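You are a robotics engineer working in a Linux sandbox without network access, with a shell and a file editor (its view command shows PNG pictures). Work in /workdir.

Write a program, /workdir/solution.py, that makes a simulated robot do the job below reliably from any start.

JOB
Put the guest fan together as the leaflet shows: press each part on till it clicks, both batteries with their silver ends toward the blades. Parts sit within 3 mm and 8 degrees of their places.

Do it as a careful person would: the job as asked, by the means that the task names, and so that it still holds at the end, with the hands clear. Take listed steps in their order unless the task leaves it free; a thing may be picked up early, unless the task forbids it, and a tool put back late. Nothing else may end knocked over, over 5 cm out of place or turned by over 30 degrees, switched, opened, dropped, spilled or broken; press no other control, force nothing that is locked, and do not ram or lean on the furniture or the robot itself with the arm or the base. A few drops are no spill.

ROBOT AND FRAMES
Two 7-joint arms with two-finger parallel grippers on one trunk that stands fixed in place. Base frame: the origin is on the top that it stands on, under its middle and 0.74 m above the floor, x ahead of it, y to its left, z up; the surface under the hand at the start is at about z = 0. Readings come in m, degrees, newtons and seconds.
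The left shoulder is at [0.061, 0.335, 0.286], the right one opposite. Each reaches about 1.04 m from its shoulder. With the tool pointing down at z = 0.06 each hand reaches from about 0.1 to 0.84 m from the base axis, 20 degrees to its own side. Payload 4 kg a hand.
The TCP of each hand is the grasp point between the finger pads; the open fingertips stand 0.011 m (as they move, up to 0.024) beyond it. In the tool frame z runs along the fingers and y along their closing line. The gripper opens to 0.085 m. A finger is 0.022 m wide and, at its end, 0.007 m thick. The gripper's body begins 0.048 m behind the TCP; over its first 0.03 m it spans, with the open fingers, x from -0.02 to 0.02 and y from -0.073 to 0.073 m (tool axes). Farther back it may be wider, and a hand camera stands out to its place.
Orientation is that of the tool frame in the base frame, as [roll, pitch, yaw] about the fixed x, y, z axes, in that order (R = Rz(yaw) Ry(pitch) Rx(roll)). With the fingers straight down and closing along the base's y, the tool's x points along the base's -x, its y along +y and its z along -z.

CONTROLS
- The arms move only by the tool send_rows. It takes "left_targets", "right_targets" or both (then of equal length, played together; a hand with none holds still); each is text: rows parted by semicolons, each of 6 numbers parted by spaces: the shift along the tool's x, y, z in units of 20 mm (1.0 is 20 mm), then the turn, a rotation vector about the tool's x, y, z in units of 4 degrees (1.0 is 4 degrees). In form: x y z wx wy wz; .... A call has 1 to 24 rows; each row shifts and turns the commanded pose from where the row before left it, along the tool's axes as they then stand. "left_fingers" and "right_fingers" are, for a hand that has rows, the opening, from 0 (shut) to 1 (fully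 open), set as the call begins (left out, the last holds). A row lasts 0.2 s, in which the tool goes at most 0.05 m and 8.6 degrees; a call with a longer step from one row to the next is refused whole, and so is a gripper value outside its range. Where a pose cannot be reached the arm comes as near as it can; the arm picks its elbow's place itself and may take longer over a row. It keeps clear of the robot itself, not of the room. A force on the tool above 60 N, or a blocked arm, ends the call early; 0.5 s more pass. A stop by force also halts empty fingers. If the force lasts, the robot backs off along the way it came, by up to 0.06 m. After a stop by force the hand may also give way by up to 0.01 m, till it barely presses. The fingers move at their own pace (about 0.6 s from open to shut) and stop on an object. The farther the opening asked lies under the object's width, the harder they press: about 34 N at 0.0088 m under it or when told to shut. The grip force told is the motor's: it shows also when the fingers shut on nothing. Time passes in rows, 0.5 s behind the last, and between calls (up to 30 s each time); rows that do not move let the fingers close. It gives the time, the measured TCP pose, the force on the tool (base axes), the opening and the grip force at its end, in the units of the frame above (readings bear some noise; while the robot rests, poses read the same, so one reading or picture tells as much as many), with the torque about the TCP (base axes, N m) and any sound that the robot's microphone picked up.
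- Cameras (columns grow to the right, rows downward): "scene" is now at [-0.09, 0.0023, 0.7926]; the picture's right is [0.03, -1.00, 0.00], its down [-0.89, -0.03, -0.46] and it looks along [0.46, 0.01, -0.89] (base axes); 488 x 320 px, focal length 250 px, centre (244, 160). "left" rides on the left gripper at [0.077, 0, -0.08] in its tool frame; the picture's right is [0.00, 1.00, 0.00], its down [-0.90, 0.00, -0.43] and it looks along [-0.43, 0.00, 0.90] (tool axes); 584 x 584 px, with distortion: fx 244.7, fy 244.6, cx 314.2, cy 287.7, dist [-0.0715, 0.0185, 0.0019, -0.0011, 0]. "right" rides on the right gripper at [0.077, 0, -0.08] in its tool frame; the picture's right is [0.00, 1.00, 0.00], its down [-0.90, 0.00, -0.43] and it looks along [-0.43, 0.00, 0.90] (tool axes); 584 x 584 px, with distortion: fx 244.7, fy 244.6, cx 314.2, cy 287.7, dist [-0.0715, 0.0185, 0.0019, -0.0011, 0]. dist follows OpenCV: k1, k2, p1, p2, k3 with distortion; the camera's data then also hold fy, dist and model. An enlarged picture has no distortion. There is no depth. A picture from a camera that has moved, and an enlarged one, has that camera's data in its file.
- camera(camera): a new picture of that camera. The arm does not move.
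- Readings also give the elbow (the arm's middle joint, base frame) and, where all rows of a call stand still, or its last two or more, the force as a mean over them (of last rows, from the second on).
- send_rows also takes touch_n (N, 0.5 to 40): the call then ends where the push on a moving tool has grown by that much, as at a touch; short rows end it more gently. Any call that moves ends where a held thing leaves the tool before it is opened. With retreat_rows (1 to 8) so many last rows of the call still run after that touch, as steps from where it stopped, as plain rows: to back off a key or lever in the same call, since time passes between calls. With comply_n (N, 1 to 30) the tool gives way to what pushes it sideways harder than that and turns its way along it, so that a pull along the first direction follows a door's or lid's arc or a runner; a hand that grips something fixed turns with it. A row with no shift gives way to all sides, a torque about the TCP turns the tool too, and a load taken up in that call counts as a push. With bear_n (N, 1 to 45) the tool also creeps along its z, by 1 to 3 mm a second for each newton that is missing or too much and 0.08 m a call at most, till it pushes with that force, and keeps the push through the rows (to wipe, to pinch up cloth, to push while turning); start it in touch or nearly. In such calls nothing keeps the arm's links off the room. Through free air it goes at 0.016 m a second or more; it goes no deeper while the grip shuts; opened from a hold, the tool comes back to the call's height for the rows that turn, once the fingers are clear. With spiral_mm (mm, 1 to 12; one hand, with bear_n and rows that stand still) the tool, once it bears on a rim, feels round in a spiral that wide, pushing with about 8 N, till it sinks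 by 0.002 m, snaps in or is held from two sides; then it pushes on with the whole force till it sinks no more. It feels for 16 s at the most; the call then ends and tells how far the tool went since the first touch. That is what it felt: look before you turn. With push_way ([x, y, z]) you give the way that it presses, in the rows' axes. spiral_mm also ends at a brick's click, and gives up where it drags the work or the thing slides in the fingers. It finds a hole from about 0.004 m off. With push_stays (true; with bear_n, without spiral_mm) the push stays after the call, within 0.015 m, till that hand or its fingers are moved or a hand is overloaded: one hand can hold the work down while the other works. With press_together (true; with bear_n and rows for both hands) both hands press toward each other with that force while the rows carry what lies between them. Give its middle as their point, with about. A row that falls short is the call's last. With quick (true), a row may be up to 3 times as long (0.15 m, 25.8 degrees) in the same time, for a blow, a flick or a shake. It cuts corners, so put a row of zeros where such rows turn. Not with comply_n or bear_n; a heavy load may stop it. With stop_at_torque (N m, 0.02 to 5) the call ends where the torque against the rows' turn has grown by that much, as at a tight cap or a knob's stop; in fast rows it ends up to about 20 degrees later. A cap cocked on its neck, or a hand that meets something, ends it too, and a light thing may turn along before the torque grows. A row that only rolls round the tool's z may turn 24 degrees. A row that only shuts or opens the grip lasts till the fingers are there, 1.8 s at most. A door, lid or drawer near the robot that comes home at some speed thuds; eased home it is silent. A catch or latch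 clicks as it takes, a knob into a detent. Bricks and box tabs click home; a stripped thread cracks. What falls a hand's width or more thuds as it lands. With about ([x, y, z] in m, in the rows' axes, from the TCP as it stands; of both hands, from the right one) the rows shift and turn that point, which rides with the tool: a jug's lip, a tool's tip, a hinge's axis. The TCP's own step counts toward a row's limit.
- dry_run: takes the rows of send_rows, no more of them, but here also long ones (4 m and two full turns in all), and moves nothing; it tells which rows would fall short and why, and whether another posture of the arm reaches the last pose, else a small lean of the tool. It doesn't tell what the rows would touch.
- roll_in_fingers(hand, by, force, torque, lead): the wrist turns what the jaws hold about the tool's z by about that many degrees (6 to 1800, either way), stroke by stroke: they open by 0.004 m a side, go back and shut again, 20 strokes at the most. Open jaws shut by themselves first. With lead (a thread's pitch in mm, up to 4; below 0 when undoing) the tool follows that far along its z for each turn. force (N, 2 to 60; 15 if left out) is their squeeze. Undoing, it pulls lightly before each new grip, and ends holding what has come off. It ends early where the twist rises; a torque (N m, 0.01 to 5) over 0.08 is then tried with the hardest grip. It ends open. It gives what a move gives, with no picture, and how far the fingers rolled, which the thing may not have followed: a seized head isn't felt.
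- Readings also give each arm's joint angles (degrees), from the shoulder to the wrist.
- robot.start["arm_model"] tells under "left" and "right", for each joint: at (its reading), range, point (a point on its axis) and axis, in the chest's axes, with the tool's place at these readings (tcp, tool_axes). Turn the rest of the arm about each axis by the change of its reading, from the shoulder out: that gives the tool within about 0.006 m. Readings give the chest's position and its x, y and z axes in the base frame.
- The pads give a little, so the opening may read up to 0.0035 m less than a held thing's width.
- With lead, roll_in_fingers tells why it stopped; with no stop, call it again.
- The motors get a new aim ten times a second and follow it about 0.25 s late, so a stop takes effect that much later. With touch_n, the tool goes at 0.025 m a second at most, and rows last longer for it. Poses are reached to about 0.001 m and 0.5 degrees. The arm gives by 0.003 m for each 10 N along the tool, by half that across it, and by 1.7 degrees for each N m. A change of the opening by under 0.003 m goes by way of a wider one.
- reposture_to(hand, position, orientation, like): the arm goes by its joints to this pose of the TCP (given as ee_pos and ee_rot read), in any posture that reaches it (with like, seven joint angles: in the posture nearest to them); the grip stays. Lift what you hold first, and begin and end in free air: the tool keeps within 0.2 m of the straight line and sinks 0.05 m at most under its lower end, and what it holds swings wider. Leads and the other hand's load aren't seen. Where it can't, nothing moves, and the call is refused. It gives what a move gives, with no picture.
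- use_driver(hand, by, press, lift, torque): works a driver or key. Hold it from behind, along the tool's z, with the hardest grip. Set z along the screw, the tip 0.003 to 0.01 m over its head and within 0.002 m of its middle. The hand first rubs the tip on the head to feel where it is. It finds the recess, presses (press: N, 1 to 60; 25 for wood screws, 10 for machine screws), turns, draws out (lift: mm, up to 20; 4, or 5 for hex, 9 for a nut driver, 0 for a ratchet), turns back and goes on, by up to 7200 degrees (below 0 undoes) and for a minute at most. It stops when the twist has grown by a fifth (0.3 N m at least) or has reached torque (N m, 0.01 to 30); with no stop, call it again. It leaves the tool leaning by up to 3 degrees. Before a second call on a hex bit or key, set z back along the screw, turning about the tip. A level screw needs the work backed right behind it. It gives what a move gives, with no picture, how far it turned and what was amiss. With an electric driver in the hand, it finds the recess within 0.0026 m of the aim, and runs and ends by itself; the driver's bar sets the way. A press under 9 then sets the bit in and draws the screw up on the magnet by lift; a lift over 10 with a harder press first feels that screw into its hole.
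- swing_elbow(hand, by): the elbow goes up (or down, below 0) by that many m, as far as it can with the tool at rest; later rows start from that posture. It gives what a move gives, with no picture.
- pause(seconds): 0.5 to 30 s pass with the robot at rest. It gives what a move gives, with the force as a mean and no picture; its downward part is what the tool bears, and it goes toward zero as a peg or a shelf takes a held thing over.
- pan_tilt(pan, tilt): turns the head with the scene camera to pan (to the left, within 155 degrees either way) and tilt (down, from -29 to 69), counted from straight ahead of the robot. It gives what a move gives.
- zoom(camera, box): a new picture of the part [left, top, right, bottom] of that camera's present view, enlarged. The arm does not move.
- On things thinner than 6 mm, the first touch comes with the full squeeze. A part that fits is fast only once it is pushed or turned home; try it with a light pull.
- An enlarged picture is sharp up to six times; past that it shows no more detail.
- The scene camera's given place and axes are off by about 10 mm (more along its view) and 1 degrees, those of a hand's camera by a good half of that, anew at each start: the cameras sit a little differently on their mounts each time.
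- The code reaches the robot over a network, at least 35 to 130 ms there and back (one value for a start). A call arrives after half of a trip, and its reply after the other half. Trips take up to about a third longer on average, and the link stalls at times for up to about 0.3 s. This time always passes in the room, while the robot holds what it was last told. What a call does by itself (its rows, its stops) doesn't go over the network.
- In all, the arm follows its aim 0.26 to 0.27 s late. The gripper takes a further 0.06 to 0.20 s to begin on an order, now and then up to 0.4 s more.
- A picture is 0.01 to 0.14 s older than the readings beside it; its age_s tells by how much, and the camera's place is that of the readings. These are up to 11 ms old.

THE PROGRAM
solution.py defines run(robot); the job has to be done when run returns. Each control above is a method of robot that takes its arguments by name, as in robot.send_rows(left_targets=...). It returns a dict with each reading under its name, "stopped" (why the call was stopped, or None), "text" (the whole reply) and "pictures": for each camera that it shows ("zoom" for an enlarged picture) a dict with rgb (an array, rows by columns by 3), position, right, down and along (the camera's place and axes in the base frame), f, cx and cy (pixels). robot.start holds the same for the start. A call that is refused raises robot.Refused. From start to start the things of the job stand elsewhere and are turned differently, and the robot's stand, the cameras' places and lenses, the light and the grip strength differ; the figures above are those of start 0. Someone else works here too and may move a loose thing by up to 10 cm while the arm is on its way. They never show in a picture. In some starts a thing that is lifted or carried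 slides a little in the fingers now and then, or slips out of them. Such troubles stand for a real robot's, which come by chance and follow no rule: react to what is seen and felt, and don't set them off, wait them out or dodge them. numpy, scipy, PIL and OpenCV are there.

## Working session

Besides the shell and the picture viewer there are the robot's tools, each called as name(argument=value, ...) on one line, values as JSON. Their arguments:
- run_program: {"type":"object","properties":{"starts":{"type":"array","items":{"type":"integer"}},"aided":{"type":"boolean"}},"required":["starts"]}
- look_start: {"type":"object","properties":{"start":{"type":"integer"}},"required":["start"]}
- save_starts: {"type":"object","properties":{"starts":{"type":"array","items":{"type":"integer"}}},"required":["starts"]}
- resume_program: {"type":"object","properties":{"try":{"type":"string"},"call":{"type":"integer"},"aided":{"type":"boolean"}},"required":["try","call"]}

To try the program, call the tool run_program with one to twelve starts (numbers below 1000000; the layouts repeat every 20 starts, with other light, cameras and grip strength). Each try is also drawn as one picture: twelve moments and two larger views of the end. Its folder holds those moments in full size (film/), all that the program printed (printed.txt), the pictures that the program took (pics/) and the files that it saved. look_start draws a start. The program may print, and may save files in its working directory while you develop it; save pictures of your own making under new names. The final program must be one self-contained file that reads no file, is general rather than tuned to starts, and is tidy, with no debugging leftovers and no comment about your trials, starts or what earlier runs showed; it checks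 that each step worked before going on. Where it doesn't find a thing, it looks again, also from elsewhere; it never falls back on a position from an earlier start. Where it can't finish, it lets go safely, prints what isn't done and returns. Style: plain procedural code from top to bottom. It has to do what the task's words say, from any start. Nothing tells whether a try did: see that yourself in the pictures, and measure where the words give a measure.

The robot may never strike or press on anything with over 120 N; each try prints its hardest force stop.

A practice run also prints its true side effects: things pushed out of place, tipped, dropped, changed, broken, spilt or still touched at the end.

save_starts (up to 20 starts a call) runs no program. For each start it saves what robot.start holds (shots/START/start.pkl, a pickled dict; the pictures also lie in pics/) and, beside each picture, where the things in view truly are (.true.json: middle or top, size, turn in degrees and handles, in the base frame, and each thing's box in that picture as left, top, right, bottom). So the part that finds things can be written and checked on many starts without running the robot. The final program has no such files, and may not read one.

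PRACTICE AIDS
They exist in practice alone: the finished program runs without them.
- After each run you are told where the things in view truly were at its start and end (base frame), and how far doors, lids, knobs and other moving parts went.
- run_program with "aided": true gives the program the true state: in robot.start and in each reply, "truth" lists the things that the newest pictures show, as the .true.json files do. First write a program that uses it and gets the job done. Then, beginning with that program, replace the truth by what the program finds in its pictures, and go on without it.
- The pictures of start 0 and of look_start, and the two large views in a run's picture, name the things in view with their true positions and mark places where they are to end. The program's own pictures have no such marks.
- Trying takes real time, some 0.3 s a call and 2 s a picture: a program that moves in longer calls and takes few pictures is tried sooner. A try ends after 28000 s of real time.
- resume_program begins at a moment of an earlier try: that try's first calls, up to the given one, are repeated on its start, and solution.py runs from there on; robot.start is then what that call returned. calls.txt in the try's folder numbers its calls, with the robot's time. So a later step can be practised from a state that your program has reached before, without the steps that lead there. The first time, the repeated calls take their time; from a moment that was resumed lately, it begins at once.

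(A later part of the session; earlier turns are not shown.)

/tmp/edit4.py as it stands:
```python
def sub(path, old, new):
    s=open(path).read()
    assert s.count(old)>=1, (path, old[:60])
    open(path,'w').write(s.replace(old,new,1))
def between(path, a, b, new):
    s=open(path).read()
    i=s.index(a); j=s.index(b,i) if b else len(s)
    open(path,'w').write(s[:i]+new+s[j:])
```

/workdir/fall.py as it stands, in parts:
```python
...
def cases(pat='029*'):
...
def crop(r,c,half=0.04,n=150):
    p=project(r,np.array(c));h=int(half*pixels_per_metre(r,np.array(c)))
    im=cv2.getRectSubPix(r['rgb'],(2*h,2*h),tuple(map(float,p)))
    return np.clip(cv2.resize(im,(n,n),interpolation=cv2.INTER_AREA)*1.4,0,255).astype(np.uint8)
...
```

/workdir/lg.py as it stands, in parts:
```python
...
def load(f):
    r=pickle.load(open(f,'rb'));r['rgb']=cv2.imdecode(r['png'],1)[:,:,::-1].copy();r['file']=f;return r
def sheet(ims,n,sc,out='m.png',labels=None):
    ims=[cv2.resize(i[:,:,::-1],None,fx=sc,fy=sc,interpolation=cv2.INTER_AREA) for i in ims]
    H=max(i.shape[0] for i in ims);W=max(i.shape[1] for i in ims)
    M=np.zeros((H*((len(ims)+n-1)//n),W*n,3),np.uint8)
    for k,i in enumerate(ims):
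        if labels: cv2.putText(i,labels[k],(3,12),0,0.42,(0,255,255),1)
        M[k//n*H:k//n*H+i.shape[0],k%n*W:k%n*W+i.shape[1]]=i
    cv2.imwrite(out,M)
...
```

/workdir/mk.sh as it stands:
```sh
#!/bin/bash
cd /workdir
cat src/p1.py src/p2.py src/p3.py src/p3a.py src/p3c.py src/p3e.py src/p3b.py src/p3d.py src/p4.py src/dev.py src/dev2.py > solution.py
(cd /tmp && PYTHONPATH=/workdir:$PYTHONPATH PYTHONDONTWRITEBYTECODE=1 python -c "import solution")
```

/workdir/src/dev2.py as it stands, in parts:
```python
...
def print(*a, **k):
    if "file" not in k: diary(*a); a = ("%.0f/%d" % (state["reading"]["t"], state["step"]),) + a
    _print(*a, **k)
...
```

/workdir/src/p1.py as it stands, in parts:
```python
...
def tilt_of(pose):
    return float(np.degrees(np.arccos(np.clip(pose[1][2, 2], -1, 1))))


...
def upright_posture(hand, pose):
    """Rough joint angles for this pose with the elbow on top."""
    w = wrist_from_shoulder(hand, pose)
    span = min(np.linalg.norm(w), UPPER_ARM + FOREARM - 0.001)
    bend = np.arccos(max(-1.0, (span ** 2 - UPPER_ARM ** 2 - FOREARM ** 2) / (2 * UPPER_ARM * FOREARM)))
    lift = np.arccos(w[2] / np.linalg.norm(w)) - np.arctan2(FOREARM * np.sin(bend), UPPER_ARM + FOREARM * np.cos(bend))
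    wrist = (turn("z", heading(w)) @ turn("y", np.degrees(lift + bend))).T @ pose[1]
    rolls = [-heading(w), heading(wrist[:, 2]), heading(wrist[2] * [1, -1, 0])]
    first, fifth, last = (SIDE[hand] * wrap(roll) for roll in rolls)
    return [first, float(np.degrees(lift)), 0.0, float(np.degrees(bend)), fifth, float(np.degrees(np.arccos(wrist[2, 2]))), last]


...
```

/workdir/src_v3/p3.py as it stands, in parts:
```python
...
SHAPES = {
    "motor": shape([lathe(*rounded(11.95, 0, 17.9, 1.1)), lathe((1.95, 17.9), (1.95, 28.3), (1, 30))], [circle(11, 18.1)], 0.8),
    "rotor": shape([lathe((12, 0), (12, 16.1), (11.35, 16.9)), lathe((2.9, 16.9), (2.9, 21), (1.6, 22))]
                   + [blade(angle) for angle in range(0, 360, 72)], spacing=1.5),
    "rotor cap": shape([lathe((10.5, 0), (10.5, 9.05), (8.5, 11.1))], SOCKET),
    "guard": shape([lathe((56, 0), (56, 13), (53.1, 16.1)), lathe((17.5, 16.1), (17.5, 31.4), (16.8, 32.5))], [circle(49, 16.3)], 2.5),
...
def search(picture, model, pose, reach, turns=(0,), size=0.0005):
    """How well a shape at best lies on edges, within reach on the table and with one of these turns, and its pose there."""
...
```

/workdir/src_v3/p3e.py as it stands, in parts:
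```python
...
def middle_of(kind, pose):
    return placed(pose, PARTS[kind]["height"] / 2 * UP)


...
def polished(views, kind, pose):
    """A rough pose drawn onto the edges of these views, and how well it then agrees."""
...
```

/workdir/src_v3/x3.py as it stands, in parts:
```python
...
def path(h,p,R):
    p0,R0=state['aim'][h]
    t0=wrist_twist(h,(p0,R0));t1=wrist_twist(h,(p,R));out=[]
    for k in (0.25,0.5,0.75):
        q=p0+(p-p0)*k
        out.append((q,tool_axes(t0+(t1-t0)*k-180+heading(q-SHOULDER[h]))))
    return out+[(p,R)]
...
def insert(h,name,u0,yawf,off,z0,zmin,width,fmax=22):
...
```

```bash
cd /workdir && sed -n 420,510p src/p4.py; cat src/p3e.py src/p3c.py
```

```text
        move(hand, [raised(tool, 0.07)], step=0.02)
        if home:
            return
    raise Trouble("the switch cap does not click")


def fit_part(step, careful):
    """One try at a step of the leaflet. It ends with a click, or with the part moved to a better place."""
    kind = STEPS[step][0]
    candidates = [thing for thing in state["things"] if thing["kind"] == kind and lies_well(kind, thing["pose"])]
    if careful or not candidates:
        thing = search_for(kind)
        candidates = [thing] if thing else [other for other in state["things"] if other["kind"] == kind]
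    if not candidates:
        raise Trouble("the %s is nowhere to be seen" % kind)
    thing = candidates[0]
    if kind == "switch cap" and apart(thing["pose"], seat_of(step)) < 0.005 and tilt_of(thing["pose"]) < 30:
        poke_home(step)
        return
    if lies_well(kind, thing["pose"]):
        picks = [(best_pick(thing, grips_for(kind), step), thing) for thing in candidates]
        (cost, hand, grip, spin), thing = min(picks, key=lambda pick: pick[0][0])
        spare = best_pick(thing, grips_for(kind) + spare_grips_for(kind)) if cost > 8 else [np.inf]
        stopover = spare[0] + 5 < cost
    else:
        spare, stopover = best_rescue(thing), True
    if stopover:
        cost, hand, grip, spin = spare
    if cost > 4 or stopover: note("plan", kind, round(cost, 1), hand, grip and grip["name"][1:], spin, "stopover" * bool(stopover))
    if cost > 45:
        state["mistaken"].append((kind, thing["pose"][0]))
        raise Trouble("there is no way to grip the %s" % kind)
    pick_up(hand, thing, grip, spin)
    if stopover:
        set_down(hand)
    elif kind == "switch cap":
        set_on_stem(hand, step)
        if not clicked():
            poke_home(step)
    else:
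        press_on(hand, step)


def make_safe():
    """Set down what is held, open the hands and take them up."""
    held = state["held"]
    if held and held["step"] == state["step"] and holding(held["hand"]):
        set_down(held["hand"])
    if state["held"]:
        state["last_place"] = held_pose(held["hand"])[0]
        let_go(held["hand"])
    for hand in HANDS:
        if state["aim"][hand][0][2] < 0.08:
            follow(hand, [drawn_back(state["aim"][hand], 0.012)], step=0.005)
            set_fingers(hand, reading(hand, "gripper_width") + 0.012 * (reading(hand, "gripper_width") > 0.005))
        park(hand)


def run(robot):
    state.update(robot=robot, reading=robot.start, heard=[], parked=dict.fromkeys(HANDS, False), leaflet=None, body=None,
                 things=[], hints={}, held=None, failed=[], mistaken=[], last_place=np.zeros(3), step=0, mounts={})
    state["aim"] = {hand: measured(hand) for hand in HANDS}
    lost_track, tries = True, 0
    while state["step"] < len(STEPS) and tries < 15:
        tries += 1
        try:
            if lost_track:
                make_safe()
                survey()
            fit_part(state["step"], careful=tries > 1)
            lost_track = False
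        except (Trouble, robot.Refused) as trouble:
            print("Trying again:", trouble)
            lost_track = True
        if clicked():
            state.update(step=state["step"] + 1, heard=[], failed=[], mistaken=[])
            tries = 0
    for _ in range(3):
        try:
            make_safe()
            break
        except (Trouble, robot.Refused) as trouble:
            print("While taking the hands away:", trouble)
    left_over = [kind for kind, _, _ in STEPS[state["step"]:]]
    print("Not fitted: " + ", ".join(left_over) if left_over else "The fan is put together.")


# ---------------------------------------------------------------- finding a part that has fallen

def tilts(angles, spacing):
    """Rotations that tip z over by these angles, towards all sides."""
    counts = [max(1, round(360 * np.sin(np.radians(angle)) / spacing)) for angle in angles]
    return [turn("z", side) @ turn("y", angle) for angle, count in zip(angles, counts) for side in np.arange(count) * 360 / count]


def attitudes(kind):
    """The ways in which a fallen part may be turned."""
    if kind == "guard":
        return tilts((0, 9, 18, 27, 36), 9)
    if kind == "rotor":
        return [R @ turn("z", spin) for R in tilts((0, 14, 28), 14) for spin in range(0, 72, 9)]
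    if kind == "battery":
        return [R @ turn("y", 90) for R in tilts((0, 50, 65, 78, 90, 102, 115, 130, 180), 12)]
    if kind == "cover":
        return [turn("z", yaw) @ turn("y", pitch) @ turn("x", roll)
                for yaw in range(0, 180, 5) for pitch in (-14, 0, 14) for roll in (0, 25, -25, 90, -90, 180)]
    return tilts((0, 22, 45, 68, 90, 112, 135) + (158, 180) * (kind != "motor"), 22)


def middle_of(kind, pose):
    return placed(pose, PARTS[kind]["height"] / 2 * UP)


def lowest_of(kind, pose):
    return float(placed(pose, SHAPES[kind]["points"])[:, 2].min())


def vacant(kind, points):
    """Which of these points lie neither inside the fan (its open head aside) nor inside a part of another kind."""
    things = [(thing["pose"], SHAPES[thing["kind"]]["planes"]) for thing in state["things"] if thing["kind"] not in ("tray", kind)]
    empty = np.ones(points.shape[:-1], bool)
    for pose, solids in things + [(state["body"], fan_shape(state["step"])["planes"][1:])]:
        local = placed(inverse(pose), points)
        for planes in solids:
            empty &= (local @ planes[:, :3].T + planes[:, 3] > -0.001).any(-1)
    return empty


def sweep(views, kind, place, reach, heights, size):
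    """The best score and pose for each attitude of a part, with its middle near this place and at one of these heights."""
    model, span = SHAPES[kind], reach + 0.03 + np.linalg.norm(SHAPES[kind]["points"], axis=1).max()
    x, y = np.meshgrid(*[np.arange(-reach, reach + 1e-6, size)] * 2)
    grids = [np.stack([place[0] + x, place[1] + y, np.full_like(x, height)], -1) for height in heights]
    radius, free, tops = int(1.4 * reach / size), np.array([vacant(kind, grid) for grid in grids]), []
    for view in views:
        beyond = ray_to_plane(view, project(view, np.r_[place[:2], np.mean(heights)]), 0.0)
        top = from_above([view], (beyond[0] - span, beyond[0] + span), (beyond[1] - span, beyond[1] + span))
        colour = colour_masks(top).get(COLOURS.get(kind), np.ones(top["rgb"].shape[:2]))
        gates = [0.3 + 0.7 * cv2.remap(share(colour, 4), project(top, grid).astype(np.float32), None, cv2.INTER_LINEAR) for grid in grids]
        top = resampled(top, np.zeros(3), size)
        maps = [cv2.blur(strength, (2, 2)) for strength in edge_maps(top, np.pad(top["tensor"], ((radius, radius), (radius, radius), (0, 0))))]
        shifts = [(project(top, grid) - project(top, np.r_[place[:2], grid[0, 0, 2]]) + radius).astype(np.float32) for grid in grids]
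        tops.append((dict(top, in_front=[]), maps, gates, shifts))
    fits = []
    for R in attitudes(kind):
        foot = -PARTS[kind]["height"] / 2 * R[:, 2]
        levels = [level for level, height in enumerate(heights) if -0.005 < height + lowest_of(kind, (foot, R)) < 0.058]
        totals = np.zeros((len(heights),) + x.shape, np.float32)
        for top, maps, gates, shifts in tops:
            points, _, normals = contour(top, model, (np.r_[place[:2], np.mean(heights)] + foot, R))
            points, normals = points[::len(points) // 60 + 1], normals[::len(points) // 60 + 1]
            for level in levels:
                pixels = np.clip(project(top, placed((np.r_[place[:2], heights[level]] + foot, R), points)), 0, min(top["rgb"].shape[:2]) - 1)
                totals[level] += gates[level] * cv2.remap(shift_scores(maps, pixels, normals, radius), shifts[level], None, cv2.INTER_LINEAR)
        totals *= free
        level, row, column = np.unravel_index(totals.argmax(), totals.shape)
        fits.append((float(totals.max()) / len(views), (grids[level][row, column] + foot, R)))
    return sorted(fits, key=lambda fit: -fit[0])


def socket_agrees(view, kind, pose):
    """Whether a cap shows a dark socket at its foot and none at its top, as far as this view can tell."""
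    facing = pose[1][:, 2] @ unit(view["position"] - pose[0])
    if not kind.endswith("cap") or abs(facing) < 0.45:
        return True
    face = PARTS[kind]["height"] * (facing > 0)
    light = view["rgb"].sum(2)
    inner, outer = (np.percentile(sampled(view, light, placed(pose, circle(radius, face))), 25) for radius in (0.0025, 0.0046 + 0.0012 * (facing < 0)))
    return (inner < 0.8 * outer) == (facing < 0)


def turned_about_middle(kind, pose, R):
    return middle_of(kind, pose) - PARTS[kind]["height"] / 2 * R[:, 2], R


def lies_flat(kind, pose):
    """Whether a part is turned so that it would stay so on a level floor."""
    tilt = tilt_of(pose)
    if kind == "cover":
        return abs(pose[1][2]).max() > 0.985
    if kind == "battery":
        return not 0.15 < abs(pose[1][2, 0]) < 0.985
    if kind in ("guard", "rotor"):
        return not 10 < tilt < 140
    return tilt < 10 or abs(tilt - 90) < 10 or tilt > 170


def can_rest(kind, pose):
    """Whether a part can stay at this pose: flat on the table or on a tray, or else leaning on another thing."""
    lowest = lowest_of(kind, pose)
    if lowest < -0.004 or lies_flat(kind, pose) and lowest < floor_at(pose[0]) + 0.006:
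        return lowest >= -0.004
    others = near(obstacles(but_kind=kind), pose[0], 0.1)
    return np.linalg.norm(placed(pose, SHAPES[kind]["points"][::3])[:, None] - others, axis=2).min(initial=1.0) < 0.01


def polished(views, kind, pose):
    """A rough pose drawn onto the edges of these views, and how well it then agrees."""
    freedom = [0.002] * 3 + [8 * (kind != "battery"), 8, 4 * (kind in ("battery", "cover", "rotor"))]
    for size in (0.0005, 0.00025):
        pose, agreement = refine(views, SHAPES[kind], pose, freedom, (middle_of(kind, pose), pose[1]), size)
    score = np.mean([a * (1 if socket_agrees(view, kind, pose) else 0.75) for a, view in zip(agreement, views)])
    return score * (1 if can_rest(kind, pose) else 0.6), pose


def squared_up(pose):
    """The axes of this pose, tipped so that the steepest of them stands upright."""
    steepest = pose[1][:, abs(pose[1][2]).argmax()]
    return Rotation.align_vectors([UP], [steepest * np.sign(steepest[2])])[0].as_matrix() @ pose[1]


def fallen_pose(views, kind, place, reach):
    """How well a part that lies anyhow near this place agrees with these views, and its pose."""
    middles = []
    for _, pose in sweep(views, kind, place, reach, np.arange(0.006, 0.07, 0.007), 0.002):
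        if len(middles) < 2 and all(np.linalg.norm(middle_of(kind, pose) - other) > 0.012 for other in middles):
            middles.append(middle_of(kind, pose))
    fits = []
    for middle in middles:
        rough = [pose for _, pose in sweep(views, kind, middle, 0.008, middle[2] + np.arange(-0.006, 0.007, 0.003), 0.001)[:6]]
        standing = (np.r_[middle[:2], floor_at(middle)], turn("z", heading(rough[0][1][:, 0])))
        fits += [polished(views, kind, pose) for pose in rough + [search(views[0], SHAPES[kind], standing, 0.008)[1]]]
    pose = max(fits, key=lambda fit: fit[0])[1]
    fits += [polished(views, kind, turned_about_middle(kind, pose, axes @ turn("y", flip))) for axes in (pose[1], squared_up(pose)) for flip in (0, 180)]
    score, pose = max(fits, key=lambda fit: fit[0])
    R = pose[1]
    if kind == "battery":
        R = turn("z", heading(R[:, 0])) @ turn("y", -np.degrees(np.arcsin(R[2, 0])))
    elif kind not in ("rotor", "cover"):
        R = turn("z", heading(R[:, 2])) @ turn("y", tilt_of(pose))
    return score * vacant(kind, middle_of(kind, pose)), turned_about_middle(kind, pose, R)


# ---------------------------------------------------------------- measuring from close by

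def look(hand, kind, pose, margin):
    picture = close_up(hand, placed(pose, SHAPES[kind]["points"][::7]), margin)
    log("part", picture, kind=kind, guess=pose, hand=hand, margin=margin)
    return picture


def on_rim(kind, pose):
    """Whether a part at this pose reaches over the rim of a tray."""
    foot = placed(pose, FOOTPRINTS[kind])
    beyond = [(abs(placed(inverse(tray), foot)[:, :2]) - TRAY_HALF).max(1) for tray in trays()]
    return any(distances.min() < -0.008 and distances.max() > 0.003 for distances in beyond)


def lies_well(kind, pose):
    """Whether a part at this pose stands upright on the bare table or on a tray's floor."""
    return tilt_of(pose) < 6 and abs(pose[0][2] - floor_at(pose[0])) < 0.006 and not on_rim(kind, pose) \
        and np.linalg.norm((pose[0] - state["body"][0])[:2]) > 0.052


def level_guesses(picture, guess):
    """The poses on the table or on a tray's floor that look from this camera as the guess does."""
    floors = {floor_at(guess[0] + 0.02 * towards(angle)) for angle in range(0, 360, 45)} if len(trays()) == 2 else (0.0, TRAY_FLOOR)
    return [(ray_to_plane(picture, project(picture, guess[0]), height), turn("z", heading(guess[1][:, 0]))) for height in floors]


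def measure_part(kind, guess, picture):
    """The pose of a loose part that stands near the guess."""
    swing = {"rotor": 5, "battery": 8, "cover": 4}.get(kind, 0)
    fits = [locate([picture], SHAPES[kind], start, 0.028, swing, [0.002, 0.002, 0.0003, 0, 0, swing / 2]) for start in level_guesses(picture, guess)]
    (agreement,), pose = max(fits, key=lambda fit: fit[0][0] - 10 * abs(fit[1][0][2] - guess[0][2]))
    log_fit(kind, [agreement], pose)
    if agreement < 0.45:
        state["mistaken"].append((kind, guess[0]))
        raise Trouble("the %s is not where it was" % kind)
    if kind == "battery" and silver_end_first(picture, pose)[1][:, 0] @ pose[1][:, 0] < 0:
        raise Trouble("the battery lies the other way round")
    return pose


def confirm_part(kind, guess, pictures):
    """A loose part's exact pose from these pictures, the last of them taken from just over it."""
    if len(pictures) > 1:
        freedom = [0.002, 0.002, 0.0003, 0, 0, kind in ("rotor", "battery", "cover")]
        fits = [refine(pictures, SHAPES[kind], start, freedom) for start in level_guesses(pictures[0], guess)]
    else:
        fits = [refine(pictures, SHAPES[kind], guess, [0.001, 0.001, 0.0003, 0, 0, 0], (guess[0], np.eye(3)))]
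    pose, agreement = max(fits, key=lambda fit: sum(fit[1]) - 20 * abs(fit[0][0][2] - guess[0][2]))
    log_fit(kind, agreement, pose)
    if agreement[-1] < 0.28:
        raise Trouble("the %s is no longer where it was" % kind)
    return pose


def held_model_pose(tool):
    """Where the held part's shape lies with the tool at this pose."""
    return spun(chain(tool, state["held"]["in_hand"]), -state["held"]["spin"])


def past_held(picture):
    """The picture with the held part among the things that stand in the way."""
    if state["held"]:
        picture["in_front"].append((held_model_pose(picture["tool"]), SHAPES[state["held"]["kind"]]["planes"]))
    return picture


def viewpoint(hand, tool):
    """A pose near this one, and turned like it, from which the hand's camera sees much of the fan."""
    model, points, choices = fan_shape(state["step"]), obstacles(), []
    seat = np.array([STEPS[state["step"]][1], 0, 0])
    camera_side = heading(tool[1][:, 0])
    for distance, side in [(0.0, 0)] + [(distance, side) for distance in (0.045, 0.085, 0.125) for side in range(0, 360, 30)]:
        pose = (tool[0] + distance * towards(camera_side + side), tool[1])
        seen = contour(past_held(hand_view(hand, pose)), model, state["body"])[0]
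        cost = strain(hand, pose) + 8 * distance
        if state["held"]:
            legs = [between(state["aim"][hand], pose, 12), between(pose, tool, 8)]
            cost += 6 * exposure(legs[0], points) + 12 * exposure(legs[1], points) + 4 * (tallest_under(pose, points) > 0)
        choices.append((np.exp(-np.linalg.norm(seen - seat, axis=1) / 0.15).sum(), cost, pose))
    most = max(choice[0] for choice in choices) + 1
    return min(choices, key=lambda choice: choice[1] - 15 * choice[0] / most)[2]


def measure_body(hand, tool):
    """Look at the fan from near this pose of the hand and find just where it lies."""
    travel(hand, viewpoint(hand, tool), rest=2)
    model = fan_shape(state["step"])
    picture = past_held(close_up(hand, placed(state["body"], model["points"][::20]), 0.02))
    log("body", picture, hand=hand)
    agreement, pose = locate([picture], model, state["body"], 0.03, 5, [0.002, 0.002, 0, 0, 0, 1])
    log_fit("body", agreement, pose)
    if agreement[0] < 0.33:
        state["mistaken"].append(("body", state["body"][0]))
        raise Trouble("the fan is not where it was")
    state["body"] = pose


def check_held(hand):
    """Make sure that the part still sits in the fingers as it did, and measure just how."""
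    held = state["held"]
    kind, model = held["kind"], SHAPES[held["kind"]]
    if not holding(hand):
        raise Trouble("the %s is no longer held" % kind)
    picture = close_up(hand, placed(held_model_pose(measured(hand)), model["points"][::7]), 0.01)
    tool = picture["tool"]
    expected, pads = spun(chain(tool, held["as_gripped"]), -held["spin"]), (placed(tool, [0, 0, 0.018]), tool[1])
    log("held", picture, kind=kind, guess=expected, hand=hand)
    freedom = [0.002, 0.001, 0.0005, 0.5, 2, 1.5 * (kind == "rotor")]
    starts = [expected] + [search(picture, model, expected, reach)[1] for reach in (0.002, 0.012)]
    fits = [refine([picture], model, start, freedom, pads) for start in starts]
    pose, (agreement,) = max(fits, key=lambda fit: fit[1][0] - 10 * np.linalg.norm(fit[0][0] - expected[0]))
    log_held(kind, agreement, pose, expected, tool)
    in_hand = chain(inverse(tool), spun(pose, held["spin"]))
    first = held.setdefault("first_seen", in_hand)
    askew = not -0.004 < reading(hand, "gripper_width") - held["grip"]["width"] < 0.003
    crept = np.linalg.norm(in_hand[0] - first[0]) > (0.0035 if kind == "cover" else 0.0015)
    if askew or crept or agreement < 0.3 or np.linalg.norm(pose[0] - expected[0]) > 0.004:
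        held["in_hand"] = raised(held["as_gripped"], 0.006 * (first is not in_hand))
        raise Trouble("the %s has slid in the fingers" % kind)
    held["in_hand"] = in_hand
```

```bash
cd /workdir && cat src/p3d.py src/p2.py src/p3b.py; cat src/x13.py src/x11.py; cat tfall.py
```

```text
# ---------------------------------------------------------------- surveying the table

def patch_from_above(camera, view, xs, ys):
    """A part of the table seen from above, joined from an enlarged picture for each cell of this grid."""
    cells = [block(x0 - 0.015, x1 + 0.015, y0 - 0.015, y1 + 0.015, 0, 0.01) for x0, x1 in zip(xs, xs[1:]) for y0, y1 in zip(ys, ys[1:])]
    tiles = [enlarge(camera, view, cell) for cell in cells]
    if camera in HANDS:
        tiles = [on_hand(camera, tile) for tile in tiles]
    picture = from_above(tiles, (xs[0] - 0.02, xs[-1] + 0.02), (ys[0] - 0.02, ys[-1] + 0.02))
    log("top", picture)
    return picture


def pose_over(point, distance):
    """The hand and its easiest pose for having this point before its camera."""
    choices = []
    for hand in HANDS:
        for spin in range(-90, 91, 30):
            for lean in (0, 12, 25):
                R = tool_axes(heading(point - SHOULDER[hand]) + 180 + spin, lean)
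                camera = chain((np.zeros(3), R), camera_in_tool(hand))
                pose = (point - camera[0] - distance * camera[1][:, 2], R)
                choices.append((strain(hand, pose) + abs(spin) / 60 + (25 - lean) / 25 + np.linalg.norm(point - SHOULDER[hand]), hand, pose))
    return min(choices, key=lambda choice: choice[0])[1:]


def survey():
    """Find all that lies on the table with the scene camera, and correct that by a hand's look at the fan."""
    for hand in HANDS:
        park(hand)
    call("pan_tilt", pan=0, tilt=62)
    view = call("camera", camera="scene")["pictures"]["scene"]
    find_all(patch_from_above("scene", view, np.linspace(0.04, 0.65, 4), np.linspace(-0.62, 0.62, 5)))
    from_afar = state["body"]
    if len(state["mounts"]) == len(HANDS):
        measure_body(*pose_over(placed(from_afar, [0.07, 0, 0]), 0.24))
    for hand in HANDS:
        if hand not in state["mounts"]:
            calibrate(hand)
    error = chain(state["body"], inverse(from_afar))
    for thing in state["things"]:
        thing["pose"] = chain(error, thing["pose"])
    state["hints"] = {kind: [placed(error, place) for place in places] for kind, places in state["hints"].items()}
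    if state["leaflet"] is not None:
        state["leaflet"] = chain(error, state["leaflet"])
    log_survey()


def look_over(kind, middle):
    """The places in a patch of the table at which a hand's camera sees something like this part."""
    hand, pose = pose_over(middle, 0.33)
    travel(hand, pose, opening=FULL_OPENING, rest=2)
    xs, ys = (middle[axis] + np.array([-0.19, 0, 0.19]) for axis in (0, 1))
    picture = patch_from_above(hand, hand_view(hand, measured(hand)), xs, ys)
    masks = colour_masks(picture)
    if state["leaflet"] is not None:
        paint_out(picture, masks["free"], placed(state["leaflet"], LEAFLET_CORNERS * [0.6, 1, 0.6]), 8)
    known = len(state["things"])
    find_loose(picture, masks, [kind])
    return [middle_of(kind, thing["pose"]) for thing in state["things"][known:]]


def examine(kind, place):
    """Look at a place from three sides. Returns the part of this kind that lies there, however it lies, or None."""
    point = np.r_[place[:2], 0.025]
    options = {hand: [pose_facing(hand, point, 0.2, *way) for way in ((-60, 0), (0, -10), (60, 0))] for hand in HANDS}
    hand = min(HANDS, key=lambda hand: sum(min(cost, 15) for cost, _ in options[hand]) + state["parked"][hand])
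    poses, views = [pose for cost, pose in options[hand] if cost < 15], []
    if len(poses) < 2:
        return None
    for pose in poses:
        travel(hand, pose, opening=FULL_OPENING, rest=2)
        views.append(close_up(hand, point[None], 0.055 + sum(PARTS[kind]["plan"])))
        log("fall", views[-1], kind=kind, point=point, hand=hand, things=list(state["things"]))
    agreement, pose = fallen_pose(views, kind, point, 0.05)
    log_fit("fallen " + kind, [agreement], pose)
    if agreement < (0.47 if lies_well(kind, pose) else 0.52):
        return None
    if lies_well(kind, pose):
        pose = (np.r_[pose[0][:2], floor_at(pose[0])], turn("z", heading(pose[1][:, 0])))
    same = [thing for thing in state["things"] if thing["kind"] == kind]
    if same and (not missing(kind) or min(apart(thing["pose"], pose) for thing in same) < 0.03):
        nearest = min(same, key=lambda thing: apart(thing["pose"], pose))
        state["things"] = [thing for thing in state["things"] if thing is not nearest]
    state["things"].append(dict(kind=kind, pose=pose))
    return state["things"][-1]


def search_for(kind):
    """Look closely wherever a part of this kind may be, first near where it was last. Returns it, or None."""
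    last = state["last_place"]
    seen = [middle_of(kind, thing["pose"]) for thing in state["things"] if thing["kind"] == kind]
    ranked = [(np.linalg.norm(place - last) - 0.1 - 0.3 * (not missing(kind)), place) for place in seen] + [(0.0, last)]
    ranked += [(0.1 * np.linalg.norm(place - last) - 0.08, place) for place in state["hints"]["new"]]
    on_fan = placed(state["body"], [[along, 0, 0.02] for along in (0, 0.09, 0.16)])
    ranked += [(0.5 * np.linalg.norm(place - last), place) for place in on_fan if missing(kind)]
    ranked += [(0.1 + np.linalg.norm(place - last), place) for place in state["hints"].get(kind, [])]
    places, done = [place for _, place in sorted(ranked, key=lambda entry: entry[0])], []
    patches = [np.array([x, y, 0.0]) for x in (0.2, 0.43) for y in (-0.36, 0.0, 0.36)]
    patches.sort(key=lambda patch: np.linalg.norm(patch - last))
    while places or patches and missing(kind):
        if not places:
            places = look_over(kind, patches.pop(0))
            continue
        place = places.pop(0)
        if all(np.linalg.norm((place - other)[:2]) > 0.03 for other in done):
            done.append(place)
            thing = examine(kind, place)
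            if thing:
                return thing
    return None


# ---------------------------------------------------------------- pictures

def project(picture, points):
    """Pixels of points in the base frame."""
    d = points - picture["position"]
    depth = np.maximum(d @ picture["along"], 1e-3)
    x, y = d @ picture["right"] / depth, d @ picture["down"] / depth
    if "dist" in picture:
        k1, k2, p1, p2, k3 = picture["dist"]
        r2 = np.minimum(x * x + y * y, 4.0)
        g = 1 + k1 * r2 + k2 * r2 ** 2 + k3 * r2 ** 3
        x, y = x * g + 2 * p1 * x * y + p2 * (r2 + 2 * x * x), y * g + p1 * (r2 + 2 * y * y) + 2 * p2 * x * y
    return np.stack([picture["cx"] + picture["f"] * x, picture["cy"] + picture.get("fy", picture["f"]) * y], -1)


def camera_axes(picture):
    return np.c_[picture["right"], picture["down"], picture["along"]]


def with_pose(picture, position, axes):
    return dict(picture, position=position, right=axes[:, 0], down=axes[:, 1], along=axes[:, 2])


def corrected(picture, mount):
    """The picture with its camera shifted and turned by the error of its mount."""
    axes = camera_axes(picture)
    return with_pose(picture, picture["position"] + axes @ mount[:3], axes @ Rotation.from_rotvec(mount[3:6]).as_matrix())


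def enlarge(camera, view, points):
    """An enlarged picture of that camera that holds these points."""
    height, width = view["rgb"].shape[:2]
    pixels = project(view, points)
    low, high = pixels.min(0), pixels.max(0)
    half = np.clip((high - low) / 2, 8, [width / 2, height / 2])
    middle = np.clip((low + high) / 2, half, [width, height] - half)
    box = [int(round(v)) for v in np.r_[middle - half, middle + half]]
    return call("zoom", camera=camera, box=box)["pictures"]["zoom"]


def ray_to_plane(picture, pixel, height):
    """The point at this height that a pixel of an enlarged picture shows."""
    ray = camera_axes(picture) @ [(pixel[0] - picture["cx"]) / picture["f"], (pixel[1] - picture["cy"]) / picture["f"], 1]
    return picture["position"] + ray * (height - picture["position"][2]) / ray[2]


def camera_in_tool(hand):
    start = state["robot"].start
    view = start["pictures"][hand]
    return chain(inverse(measured(hand, start)), (view["position"], camera_axes(view)))


def on_hand(hand, picture):
    """A picture of the hand's camera with its true place, the tool's pose, and the fingers that stand in the way."""
    tool = chain((picture["position"], camera_axes(picture)), inverse(camera_in_tool(hand)))
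    return dict(corrected(picture, state["mounts"].get(hand, np.zeros(6))), tool=tool,
                in_front=[(tool, finger_planes(reading(hand, "gripper_width")))])


def hand_view(hand, tool):
    """The hand's camera as it stands with the tool at this pose, without taking a picture."""
    return on_hand(hand, with_pose(state["robot"].start["pictures"][hand], *chain(tool, camera_in_tool(hand))))


def close_up(hand, points, margin):
    """An enlarged picture by the hand's camera of these points and of a margin round them."""
    around = np.concatenate([points + margin * towards(angle) for angle in range(0, 360, 45)])
    return on_hand(hand, enlarge(hand, hand_view(hand, measured(hand)), around))


# ---------------------------------------------------------------- calibrating the hands' cameras

def red_crosses(picture, expected):
    """The pixels of the two red crosses in the battery bay, or None."""
    rgb = cv2.GaussianBlur(picture["rgb"].astype(np.float32), (0, 0), 0.8) + 2
    redness = np.log(rgb[..., 0] / rgb[..., 1])
    count, labels, stats, middles = cv2.connectedComponentsWithStats((redness - np.median(redness) > 0.5).astype(np.uint8))
    scale = picture["f"] / ((expected.mean(0) - picture["position"]) @ picture["along"])
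    spots = []
    for i in range(1, count):
        red, green, blue = np.median(rgb[labels == i], axis=0)
        if 0.5 < stats[i, cv2.CC_STAT_AREA] / scale ** 2 / 28e-6 < 1.7 and blue > 0.6 * green:
            spots.append(middles[i])
    span = np.diff(project(picture, expected), axis=0)[0]
    pairs = [(np.linalg.norm(b - a - span), np.array([a, b])) for a in spots for b in spots]
    miss, pair = min(pairs, key=lambda pair: pair[0], default=(np.inf, None))
    return pair if miss < 0.25 * np.linalg.norm(span) else None


def pose_facing(hand, point, distance, spin, lean, across=0.0, up=0.0):
    """The cost and the easiest pose near this turn and lean that has a point before the hand's camera."""
    position, axes = camera_in_tool(hand)
    choices = []
    for give in (0, 20, -20, 40, -40):
        for bow in (0, -10, 10):
            R = tool_axes(heading(point - SHOULDER[hand]) + 180 + spin + give, lean + bow)
            pose = (point - R @ (position + [up, across, 0] + distance * axes[:, 2]), R)
            choices.append((strain(hand, pose) + abs(give) / 20 + abs(bow) / 10, pose))
    return min(choices, key=lambda choice: choice[0])


def calibrate(hand):
    """Find how the hand's camera really sits, from views of the red crosses from several sides."""
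    crosses, views = placed(state["body"], CROSSES), []
    for view in [(0.24, 0, 10), (0.19, 0, 10, 0.06, 0.04), (0.19, 0, 10, -0.06, 0.04), (0.19, 70, 20, 0, 0.02),
                 (0.24, 70, 5, 0.03), (0.23, 0, 22, 0, 0.06), (0.24, -70, 5, -0.03), (0.19, -70, 20, 0, 0.02)]:
        cost, pose = pose_facing(hand, crosses.mean(0), *view)
        if cost > 8:
            continue
        travel(hand, raised(pose, max(0.0, 0.095 - pose[0][2])), opening=FULL_OPENING, rest=1)
        picture = close_up(hand, crosses, 0.02 if views else 0.045)
        pixels = red_crosses(picture, crosses)
        log("cal", picture, hand=hand, pixels=pixels)
        if pixels is not None:
            if not views:
                crosses = np.array([ray_to_plane(picture, pixel, CROSSES[0, 2]) for pixel in pixels])
            views.append((picture, pixels))
    if len(views) < 5:
        state["mistaken"].append(("body", state["body"][0]))
        raise Trouble("the %s hand does not see the marks on the fan" % hand)

    def misses(x):
        body = (np.array([x[6], x[7], 0.0]), turn("z", np.degrees(x[8])))
        seen = [(project(corrected(picture, x), placed(body, CROSSES)) - pixels) / picture["f"] * 0.2 for picture, pixels in views]
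        return np.r_[np.ravel(seen) / 0.0001, x[:3] / 0.007, x[3:6] / 0.012]

    yaw = heading(crosses[1] - crosses[0])
    head = crosses[0] - turn("z", yaw) @ CROSSES[0]
    solved = least_squares(misses, np.r_[np.zeros(6), head[:2], np.radians(yaw)], x_scale=1e-3, loss="soft_l1")
    if len(views) < 8 or np.sort(abs(solved.fun))[-3] > 3: note("cal", hand, len(views), (solved.x[:6] * 1e3).round(1), "res", np.sort(abs(solved.fun[:-6]))[[len(views) * 2, -3, -1]].round(1))
    if np.sort(abs(solved.fun))[-3] > 5:
        raise Trouble("the views of the %s hand do not agree" % hand)
    state["mounts"][hand] = solved.x[:6]
    state["body"] = (np.array([solved.x[6], solved.x[7], 0.0]), turn("z", np.degrees(solved.x[8])))

_follow13 = follow
RNG = None
def follow(hand, poses, step=0.04, opening=None, rest=0, again=True, **options):
    global RNG
    held = state["held"]
    if RNG is None:
        RNG = np.random.default_rng(int(state["robot"].start["pictures"]["scene"]["rgb"].sum()))
        state["drop_steps"] = list(RNG.choice(8, 4, replace=False))
    if held and held["hand"] == hand and not options and opening is None and state["step"] in state["drop_steps"] and held["step"] == state["step"] \
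            and chain(poses[-1], held["in_hand"])[0][2] > 0.03 and not clicked() and held_pose(hand)[0][2] > 0.03:
        rows, ends = rows_through(state["aim"][hand], poses, step)
        length = np.linalg.norm(poses[-1][0] - state["aim"][hand][0])
        if RNG.random() < 0.15 + 1.2 * length:
            k = RNG.integers(len(ends))
            state["drop_steps"].remove(state["step"])
            _follow13(hand, ends[:k + 1], step)
            _follow13(hand, ends[k:k + 3], step, opening=held["grip"]["width"] + 0.008, rest=3)
            set_fingers(hand, 0.0)
            print("INJECTED drop of", held["kind"], (placed(inverse(state["body"]), chain(ends[k], held["in_hand"])[0]) * 1e3).round())
            raise Trouble("injected")
    return _follow13(hand, poses, step, opening, rest, again, **options)

STEPS[:] = [STEPS[6]]
_fit_part = fit_part
def fit_part(step, careful):
    state["n"] = state.get("n", 0) + 1
    if state["n"] > 5: print("GIVING UP"); state["step"] = 1; return
    _fit_part(step, careful)
from fall import *
from multiprocessing import Pool
C=[c for p in (sys.argv[2] if len(sys.argv)>2 else '029*').split(',') for c in cases(p)]
def one(i):
    c=C[i];k=os.environ.get('AS',c['kind']);t=c['truth'];cv2.setNumThreads(1);r=c['views'][0]
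    things=r['things']
    if c['run'].startswith('029'): things=[x for x in things]
    state.update(things=things,body=r['body'],step=r['step'],held=None)
    t0=time.time();a,p=fallen_pose(c['views'],k,c['views'][0]['point'],0.05)
    P=placed(p,SHAPES[k]['points']);mid=middle_of(k,p)
    tl=tilt_of(p) if k!='battery' else abs(np.degrees(np.arcsin(p[1][2,0])))
    if not t or np.linalg.norm((r['point']-t['centre'])[:2])>0.075: return i,p,'%d %s a%.2f NONE t%.0f;'%(i,k[:7],a,tl)
    return i,p,'%d %s a%.2f d%.1f z%.1f t%.0f/%d;'%(i,k[:7],a,np.linalg.norm((mid-t['centre'])[:2])*1e3,(mid[2]-t['centre'][2])*1e3,tl,t['tilt'])
if __name__=='__main__':
    I=[i for i,c in enumerate(C) if (sys.argv[1]=='all' or c['kind'] in sys.argv[1].split(',') or str(i) in sys.argv[1].split(','))]
    with Pool(2) as pool: R=pool.map(one,I,1)
    ims=[]
    for i,p,s in sorted(R,key=lambda r:C[r[0]]['kind']):
        print(s,end=' ');r=dict(C[i]['views'][-1]);r['rgb']=overlay(r,SHAPES[C[i]['kind']],p,gain=1)
        ims.append(crop(r,middle_of(C[i]['kind'],p),np.abs(SHAPES[C[i]['kind']]['points']).max()*1.2+0.005,150))
    sheet(ims,8,1,labels=[str(r[0]) for r in sorted(R,key=lambda r:C[r[0]]['kind'])])
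```

```bash
cd /workdir && cp -r src src_v4 && python - <<'E'
exec(open('/tmp/edit4.py').read())
sub('src/p1.py','''    return [first, float(np.degrees(lift)), 0.0, float(np.degrees(bend)), fifth, float(np.degrees(np.arccos(wrist[2, 2]))), last]''',
'''    return [first, float(np.degrees(lift)), 0.0, float(np.degrees(bend)), fifth, tilt_of((w, wrist)), last]''')
E
python - <<'E'
import pickle,glob
s=pickle.load(open('/workdir/shots/0/start.pkl','rb'))
m=s['arm_model']['left']
print(type(m), m.keys() if hasattr(m,'keys') else '')
for k,v in m.items(): print(k, v)
E
cat fall.py; ls runs | tail -30
```

```text
<class 'dict'> dict_keys(['at', 'range', 'point', 'axis', 'slides', 'tcp', 'tool_axes'])
at [14.22, 18.49, 37.21, 96.37, -11.84, 69.13, -154.18]
range [[-175.0, 175.0], [-126.0, 126.0], [-175.0, 175.0], [2.0, 145.0], [-175.0, 175.0], [-117.0, 117.0], [-175.0, 175.0]]
point [[0.06, 0.33, -0.1283], [0.0613, 0.3352, 0.0], [0.1276, 0.325, 0.1996], [0.1945, 0.3028, 0.3979], [0.3721, 0.3818, 0.3224], [0.4613, 0.4247, 0.2846], [0.4614, 0.4246, 0.1172]]
axis [[0.0, 0.0, -1.0], [0.2456, 0.9694, 0.0], [0.3074, -0.0779, 0.9484], [-0.3603, 0.9129, 0.1918], [0.8412, 0.4068, -0.3563], [-0.4354, 0.9002, 0.0], [0.0, 0.0, -1.0]]
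slides [False, False, False, False, False, False, False]
tcp [0.4614, 0.4245, -0.0249]
tool_axes [[-1.0, 0.0001, 0.0001], [0.0001, 1.0, 0.0], [0.0, 0.0, -1.0]]
from tv import *
NAMES2={"fan motor": "motor", "five-blade rotor": "rotor", "rotor cap": "rotor cap", "fan guard": "guard", "blue battery": "battery","battery cover": "cover", "switch cap": "switch cap", "fan body": "body"}
def cases(pat='029*'):
    out=[]
    for d in sorted(glob.glob('runs/'+pat)):
        R=[load(f) for f in sorted(glob.glob(d+'/log*_fall.pkl'))]
        G={}
        for r in R: G.setdefault(tuple(r['point']),[]).append(r)
        for g in G.values():
            k=g[0]['kind'];T=[t for r in g for t in r['truth'] if NAMES2.get(t['name'])==k]
            t=min(T,key=lambda t:np.linalg.norm(np.array(t['centre'])-g[0]['point'])) if T else None
            out.append(dict(kind=k,views=g,truth=t,run=d[5:]))
    return out
def crop(r,c,half=0.04,n=150):
    p=project(r,np.array(c));h=int(half*pixels_per_metre(r,np.array(c)))
    im=cv2.getRectSubPix(r['rgb'],(2*h,2*h),tuple(map(float,p)))
    return np.clip(cv2.resize(im,(n,n),interpolation=cv2.INTER_AREA)*1.4,0,255).astype(np.uint8)
if __name__=='__main__':
    C=cases();ims=[];lab=[]
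    for i,c in enumerate(C):
        if c['kind'] in sys.argv[1].split(',') and c['truth']:
            for r in (c['views']*3)[:3]:
                ims.append(crop(r,c['truth']['centre'],float(sys.argv[2]),140));lab.append('%d t%d'%(i,c['truth']['tilt']))
    sheet(ims,9,1,labels=lab)
038_start127
038_start90
039_start117
039_start121
039_start122
039_start124
039_start127
039_start90
040_start148
040_start149
040_start151
040_start153
040_start154
040_start155
040_start156
040_start158
040_start159
040_start160
040_start163
040_start172
041_start161
041_start162
041_start164
041_start165
041_start166
041_start167
041_start168
041_start169
041_start170
041_start171
```

```bash
cd /workdir && ./mk.sh && export OMP_NUM_THREADS=1 && time python tfall.py all '041_start168'; grep -v "^t=" runs/041_start168/printed.txt | head -30
```

```text
37 cover a0.84 d1.3 z-0.1 t1/0; 35 guard a0.78 d0.7 z-0.2 t1/0; 36 guard a0.78 d0.6 z0.2 t0/0; 0 motor a0.72 d1.4 z-0.3 t0/0; 1 motor a0.34 d34.7 z0.4 t135/91; 2 motor a0.00 d53.8 z-1.7 t137/91; 3 motor a0.39 d54.6 z0.7 t129/91; 4 motor a0.42 NONE t141; 5 motor a0.33 NONE t101; 6 motor a0.37 d34.8 z0.3 t134/91; 7 motor a0.00 d54.6 z-3.2 t139/91; 8 motor a0.37 d67.9 z-0.5 t137/91; 9 motor a0.34 NONE t149; 10 motor a0.32 NONE t114; 11 motor a0.36 d34.7 z0.4 t135/91; 12 motor a0.00 d53.9 z-2.1 t137/91; 13 motor a0.00 d57.4 z-1.1 t121/91; 14 motor a0.35 NONE t138; 15 motor a0.32 NONE t106; 16 motor a0.36 d34.9 z0.2 t134/91; 17 motor a0.00 d54.6 z-3.2 t139/91; 18 motor a0.00 d55.3 z-1.7 t133/91; 19 motor a0.44 NONE t111; 20 motor a0.32 NONE t78; 21 motor a0.35 d33.7 z1.5 t133/91; 22 motor a0.00 d35.8 z-1.2 t133/91; 23 motor a0.37 d54.7 z-0.3 t131/91; 24 motor a0.36 NONE t149; 25 motor a0.31 NONE t70; 26 motor a0.02 NONE t4; 27 motor a0.38 d32.3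 z2.7 t139/91; 28 motor a0.34 d53.3 z0.5 t123/91; 29 motor a0.38 d54.7 z0.8 t129/91; 30 motor a0.36 NONE t135; 31 motor a0.28 NONE t114; 32 motor a0.63 d1.0 z0.1 t89/91; 33 motor a0.74 d0.6 z-0.9 t0/0; 34 rotor a0.79 d1.9 z0.3 t0/0; 55/0 Trying again: the left hand does not see the marks on the fan
173/0 INJECTED drop of motor [108.  63.  64.]
173/0 Trying again: injected
336/0 Trying again: the motor is nowhere to be seen
489/0 Trying again: the motor is nowhere to be seen
642/0 Trying again: the motor is nowhere to be seen
794/0 Trying again: the motor is nowhere to be seen
966/0 Trying again: the motor is nowhere to be seen
1119/0 Trying again: the motor is nowhere to be seen
1312/1 INJECTED drop of rotor [-253.  -51.   64.]
1312/1 Trying again: injected
1469/3 INJECTED drop of guard [-0.  0. 64.]
1469/3 Trying again: injected
1690/6 INJECTED drop of cover [135. -45.  53.]
1690/6 Trying again: injected
1869/8 The fan is put together.
real	1m27.210s
user	2m37.968s
sys	0m2.881s
```

```bash
cd /workdir && cat > /tmp/v1.py <<'E'
import sys; sys.path.insert(0,'/workdir')
from fall import *
C=cases('041_start168')
ims=[];lab=[]
for i in (1,2,3,32):
    c=C[i]
    for r in c['views']:
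        ims.append(crop(r,c['truth']['centre'],0.05,260)); lab.append('%d'%i)
    print(i,c['views'][0]['point'],c['truth']['centre'],[ (t['kind'],t['pose'][0].round(3)) for t in c['views'][0]['things'] if t['kind']=='motor'])
sheet(ims,6,1,labels=lab)
E
python /tmp/v1.py
```

```text
1 [ 0.48 -0.01  0.03] [0.461, -0.015, 0.012] []
2 [ 0.42 -0.01  0.03] [0.461, -0.015, 0.012] []
3 [ 0.45 -0.07  0.03] [0.461, -0.015, 0.012] []
32 [ 0.48 -0.01  0.03] [0.461, -0.015, 0.012] []
```

View /workdir/m.png

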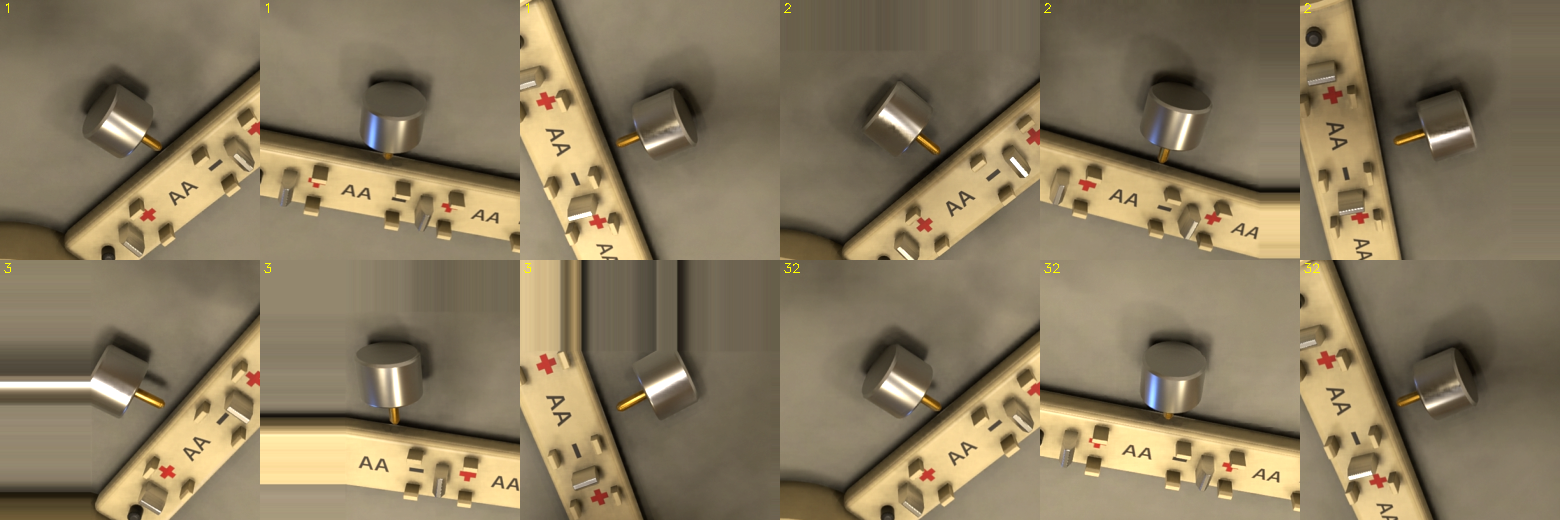

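```bash
cd /workdir && python - <<'E'
exec(open('/tmp/edit4.py').read())
sub('src/p3e.py','''        level, row, column = np.unravel_index(totals.argmax(), totals.shape)
        fits.append((float(totals.max()) / len(views), (grids[level][row, column] + foot, R)))
''','''        for _ in range(3):
            level, row, column = np.unravel_index(totals.argmax(), totals.shape)
            fits.append((float(totals.max()) / len(views), (grids[level][row, column] + foot, R)))
            totals[:, np.hypot(x - x[row, column], y - y[row, column]) < 0.02] = 0
''')
sub('src/p3e.py','"""The best score and pose for each attitude of a part,','"""The best scores and poses for each attitude of a part,')
sub('src/p3e.py','''        if len(middles) < 2 and all(np.linalg.norm(middle_of(kind, pose) - other) > 0.012 for other in middles):''',
'''        if len(middles) < 5 and all(np.linalg.norm(middle_of(kind, pose) - other) > 0.012 for other in middles):''')
sub('src/p3e.py','''        fits += [polished(views, kind, pose) for pose in rough + [search(views[0], SHAPES[kind], standing, 0.008)[1]]]
''','''        fits += [polished(views, kind, pose) for pose in rough + [search(views[0], SHAPES[kind], standing, 0.008)[1]]]
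        if max(fit[0] for fit in fits) > 0.7:
            break
''')
E
./mk.sh && export OMP_NUM_THREADS=1 && time python tfall.py 0,1,2,3,4,5,6,7,8,11,16,21,22,27,28,32,33,34,35,37 '041_start168'
```

```text
37 cover a0.84 d1.3 z-0.1 t1/0; 35 guard a0.78 d0.7 z-0.2 t1/0; 0 motor a0.72 d1.4 z-0.3 t0/0; 1 motor a0.39 d45.5 z5.8 t133/91; 2 motor a0.44 d93.6 z7.1 t117/91; 3 motor a0.37 d46.0 z5.7 t90/91; 4 motor a0.42 NONE t142; 5 motor a0.33 NONE t101; 6 motor a0.39 d45.7 z5.6 t134/91; 7 motor a0.41 d93.1 z9.0 t112/91; 8 motor a0.38 d57.5 z-0.8 t121/91; 11 motor a0.40 d45.6 z5.7 t133/91; 16 motor a0.39 d45.5 z5.6 t134/91; 21 motor a0.42 d45.3 z6.3 t134/91; 22 motor a0.59 d1.0 z0.1 t89/91; 27 motor a0.40 d50.2 z4.2 t107/91; 28 motor a0.43 d93.9 z-0.1 t134/91; 32 motor a0.63 d1.0 z0.1 t89/91; 33 motor a0.74 d0.6 z-0.9 t0/0; 34 rotor a0.79 d1.9 z0.3 t0/0; 
real	1m13.740s
user	2m17.250s
sys	0m2.116s
```

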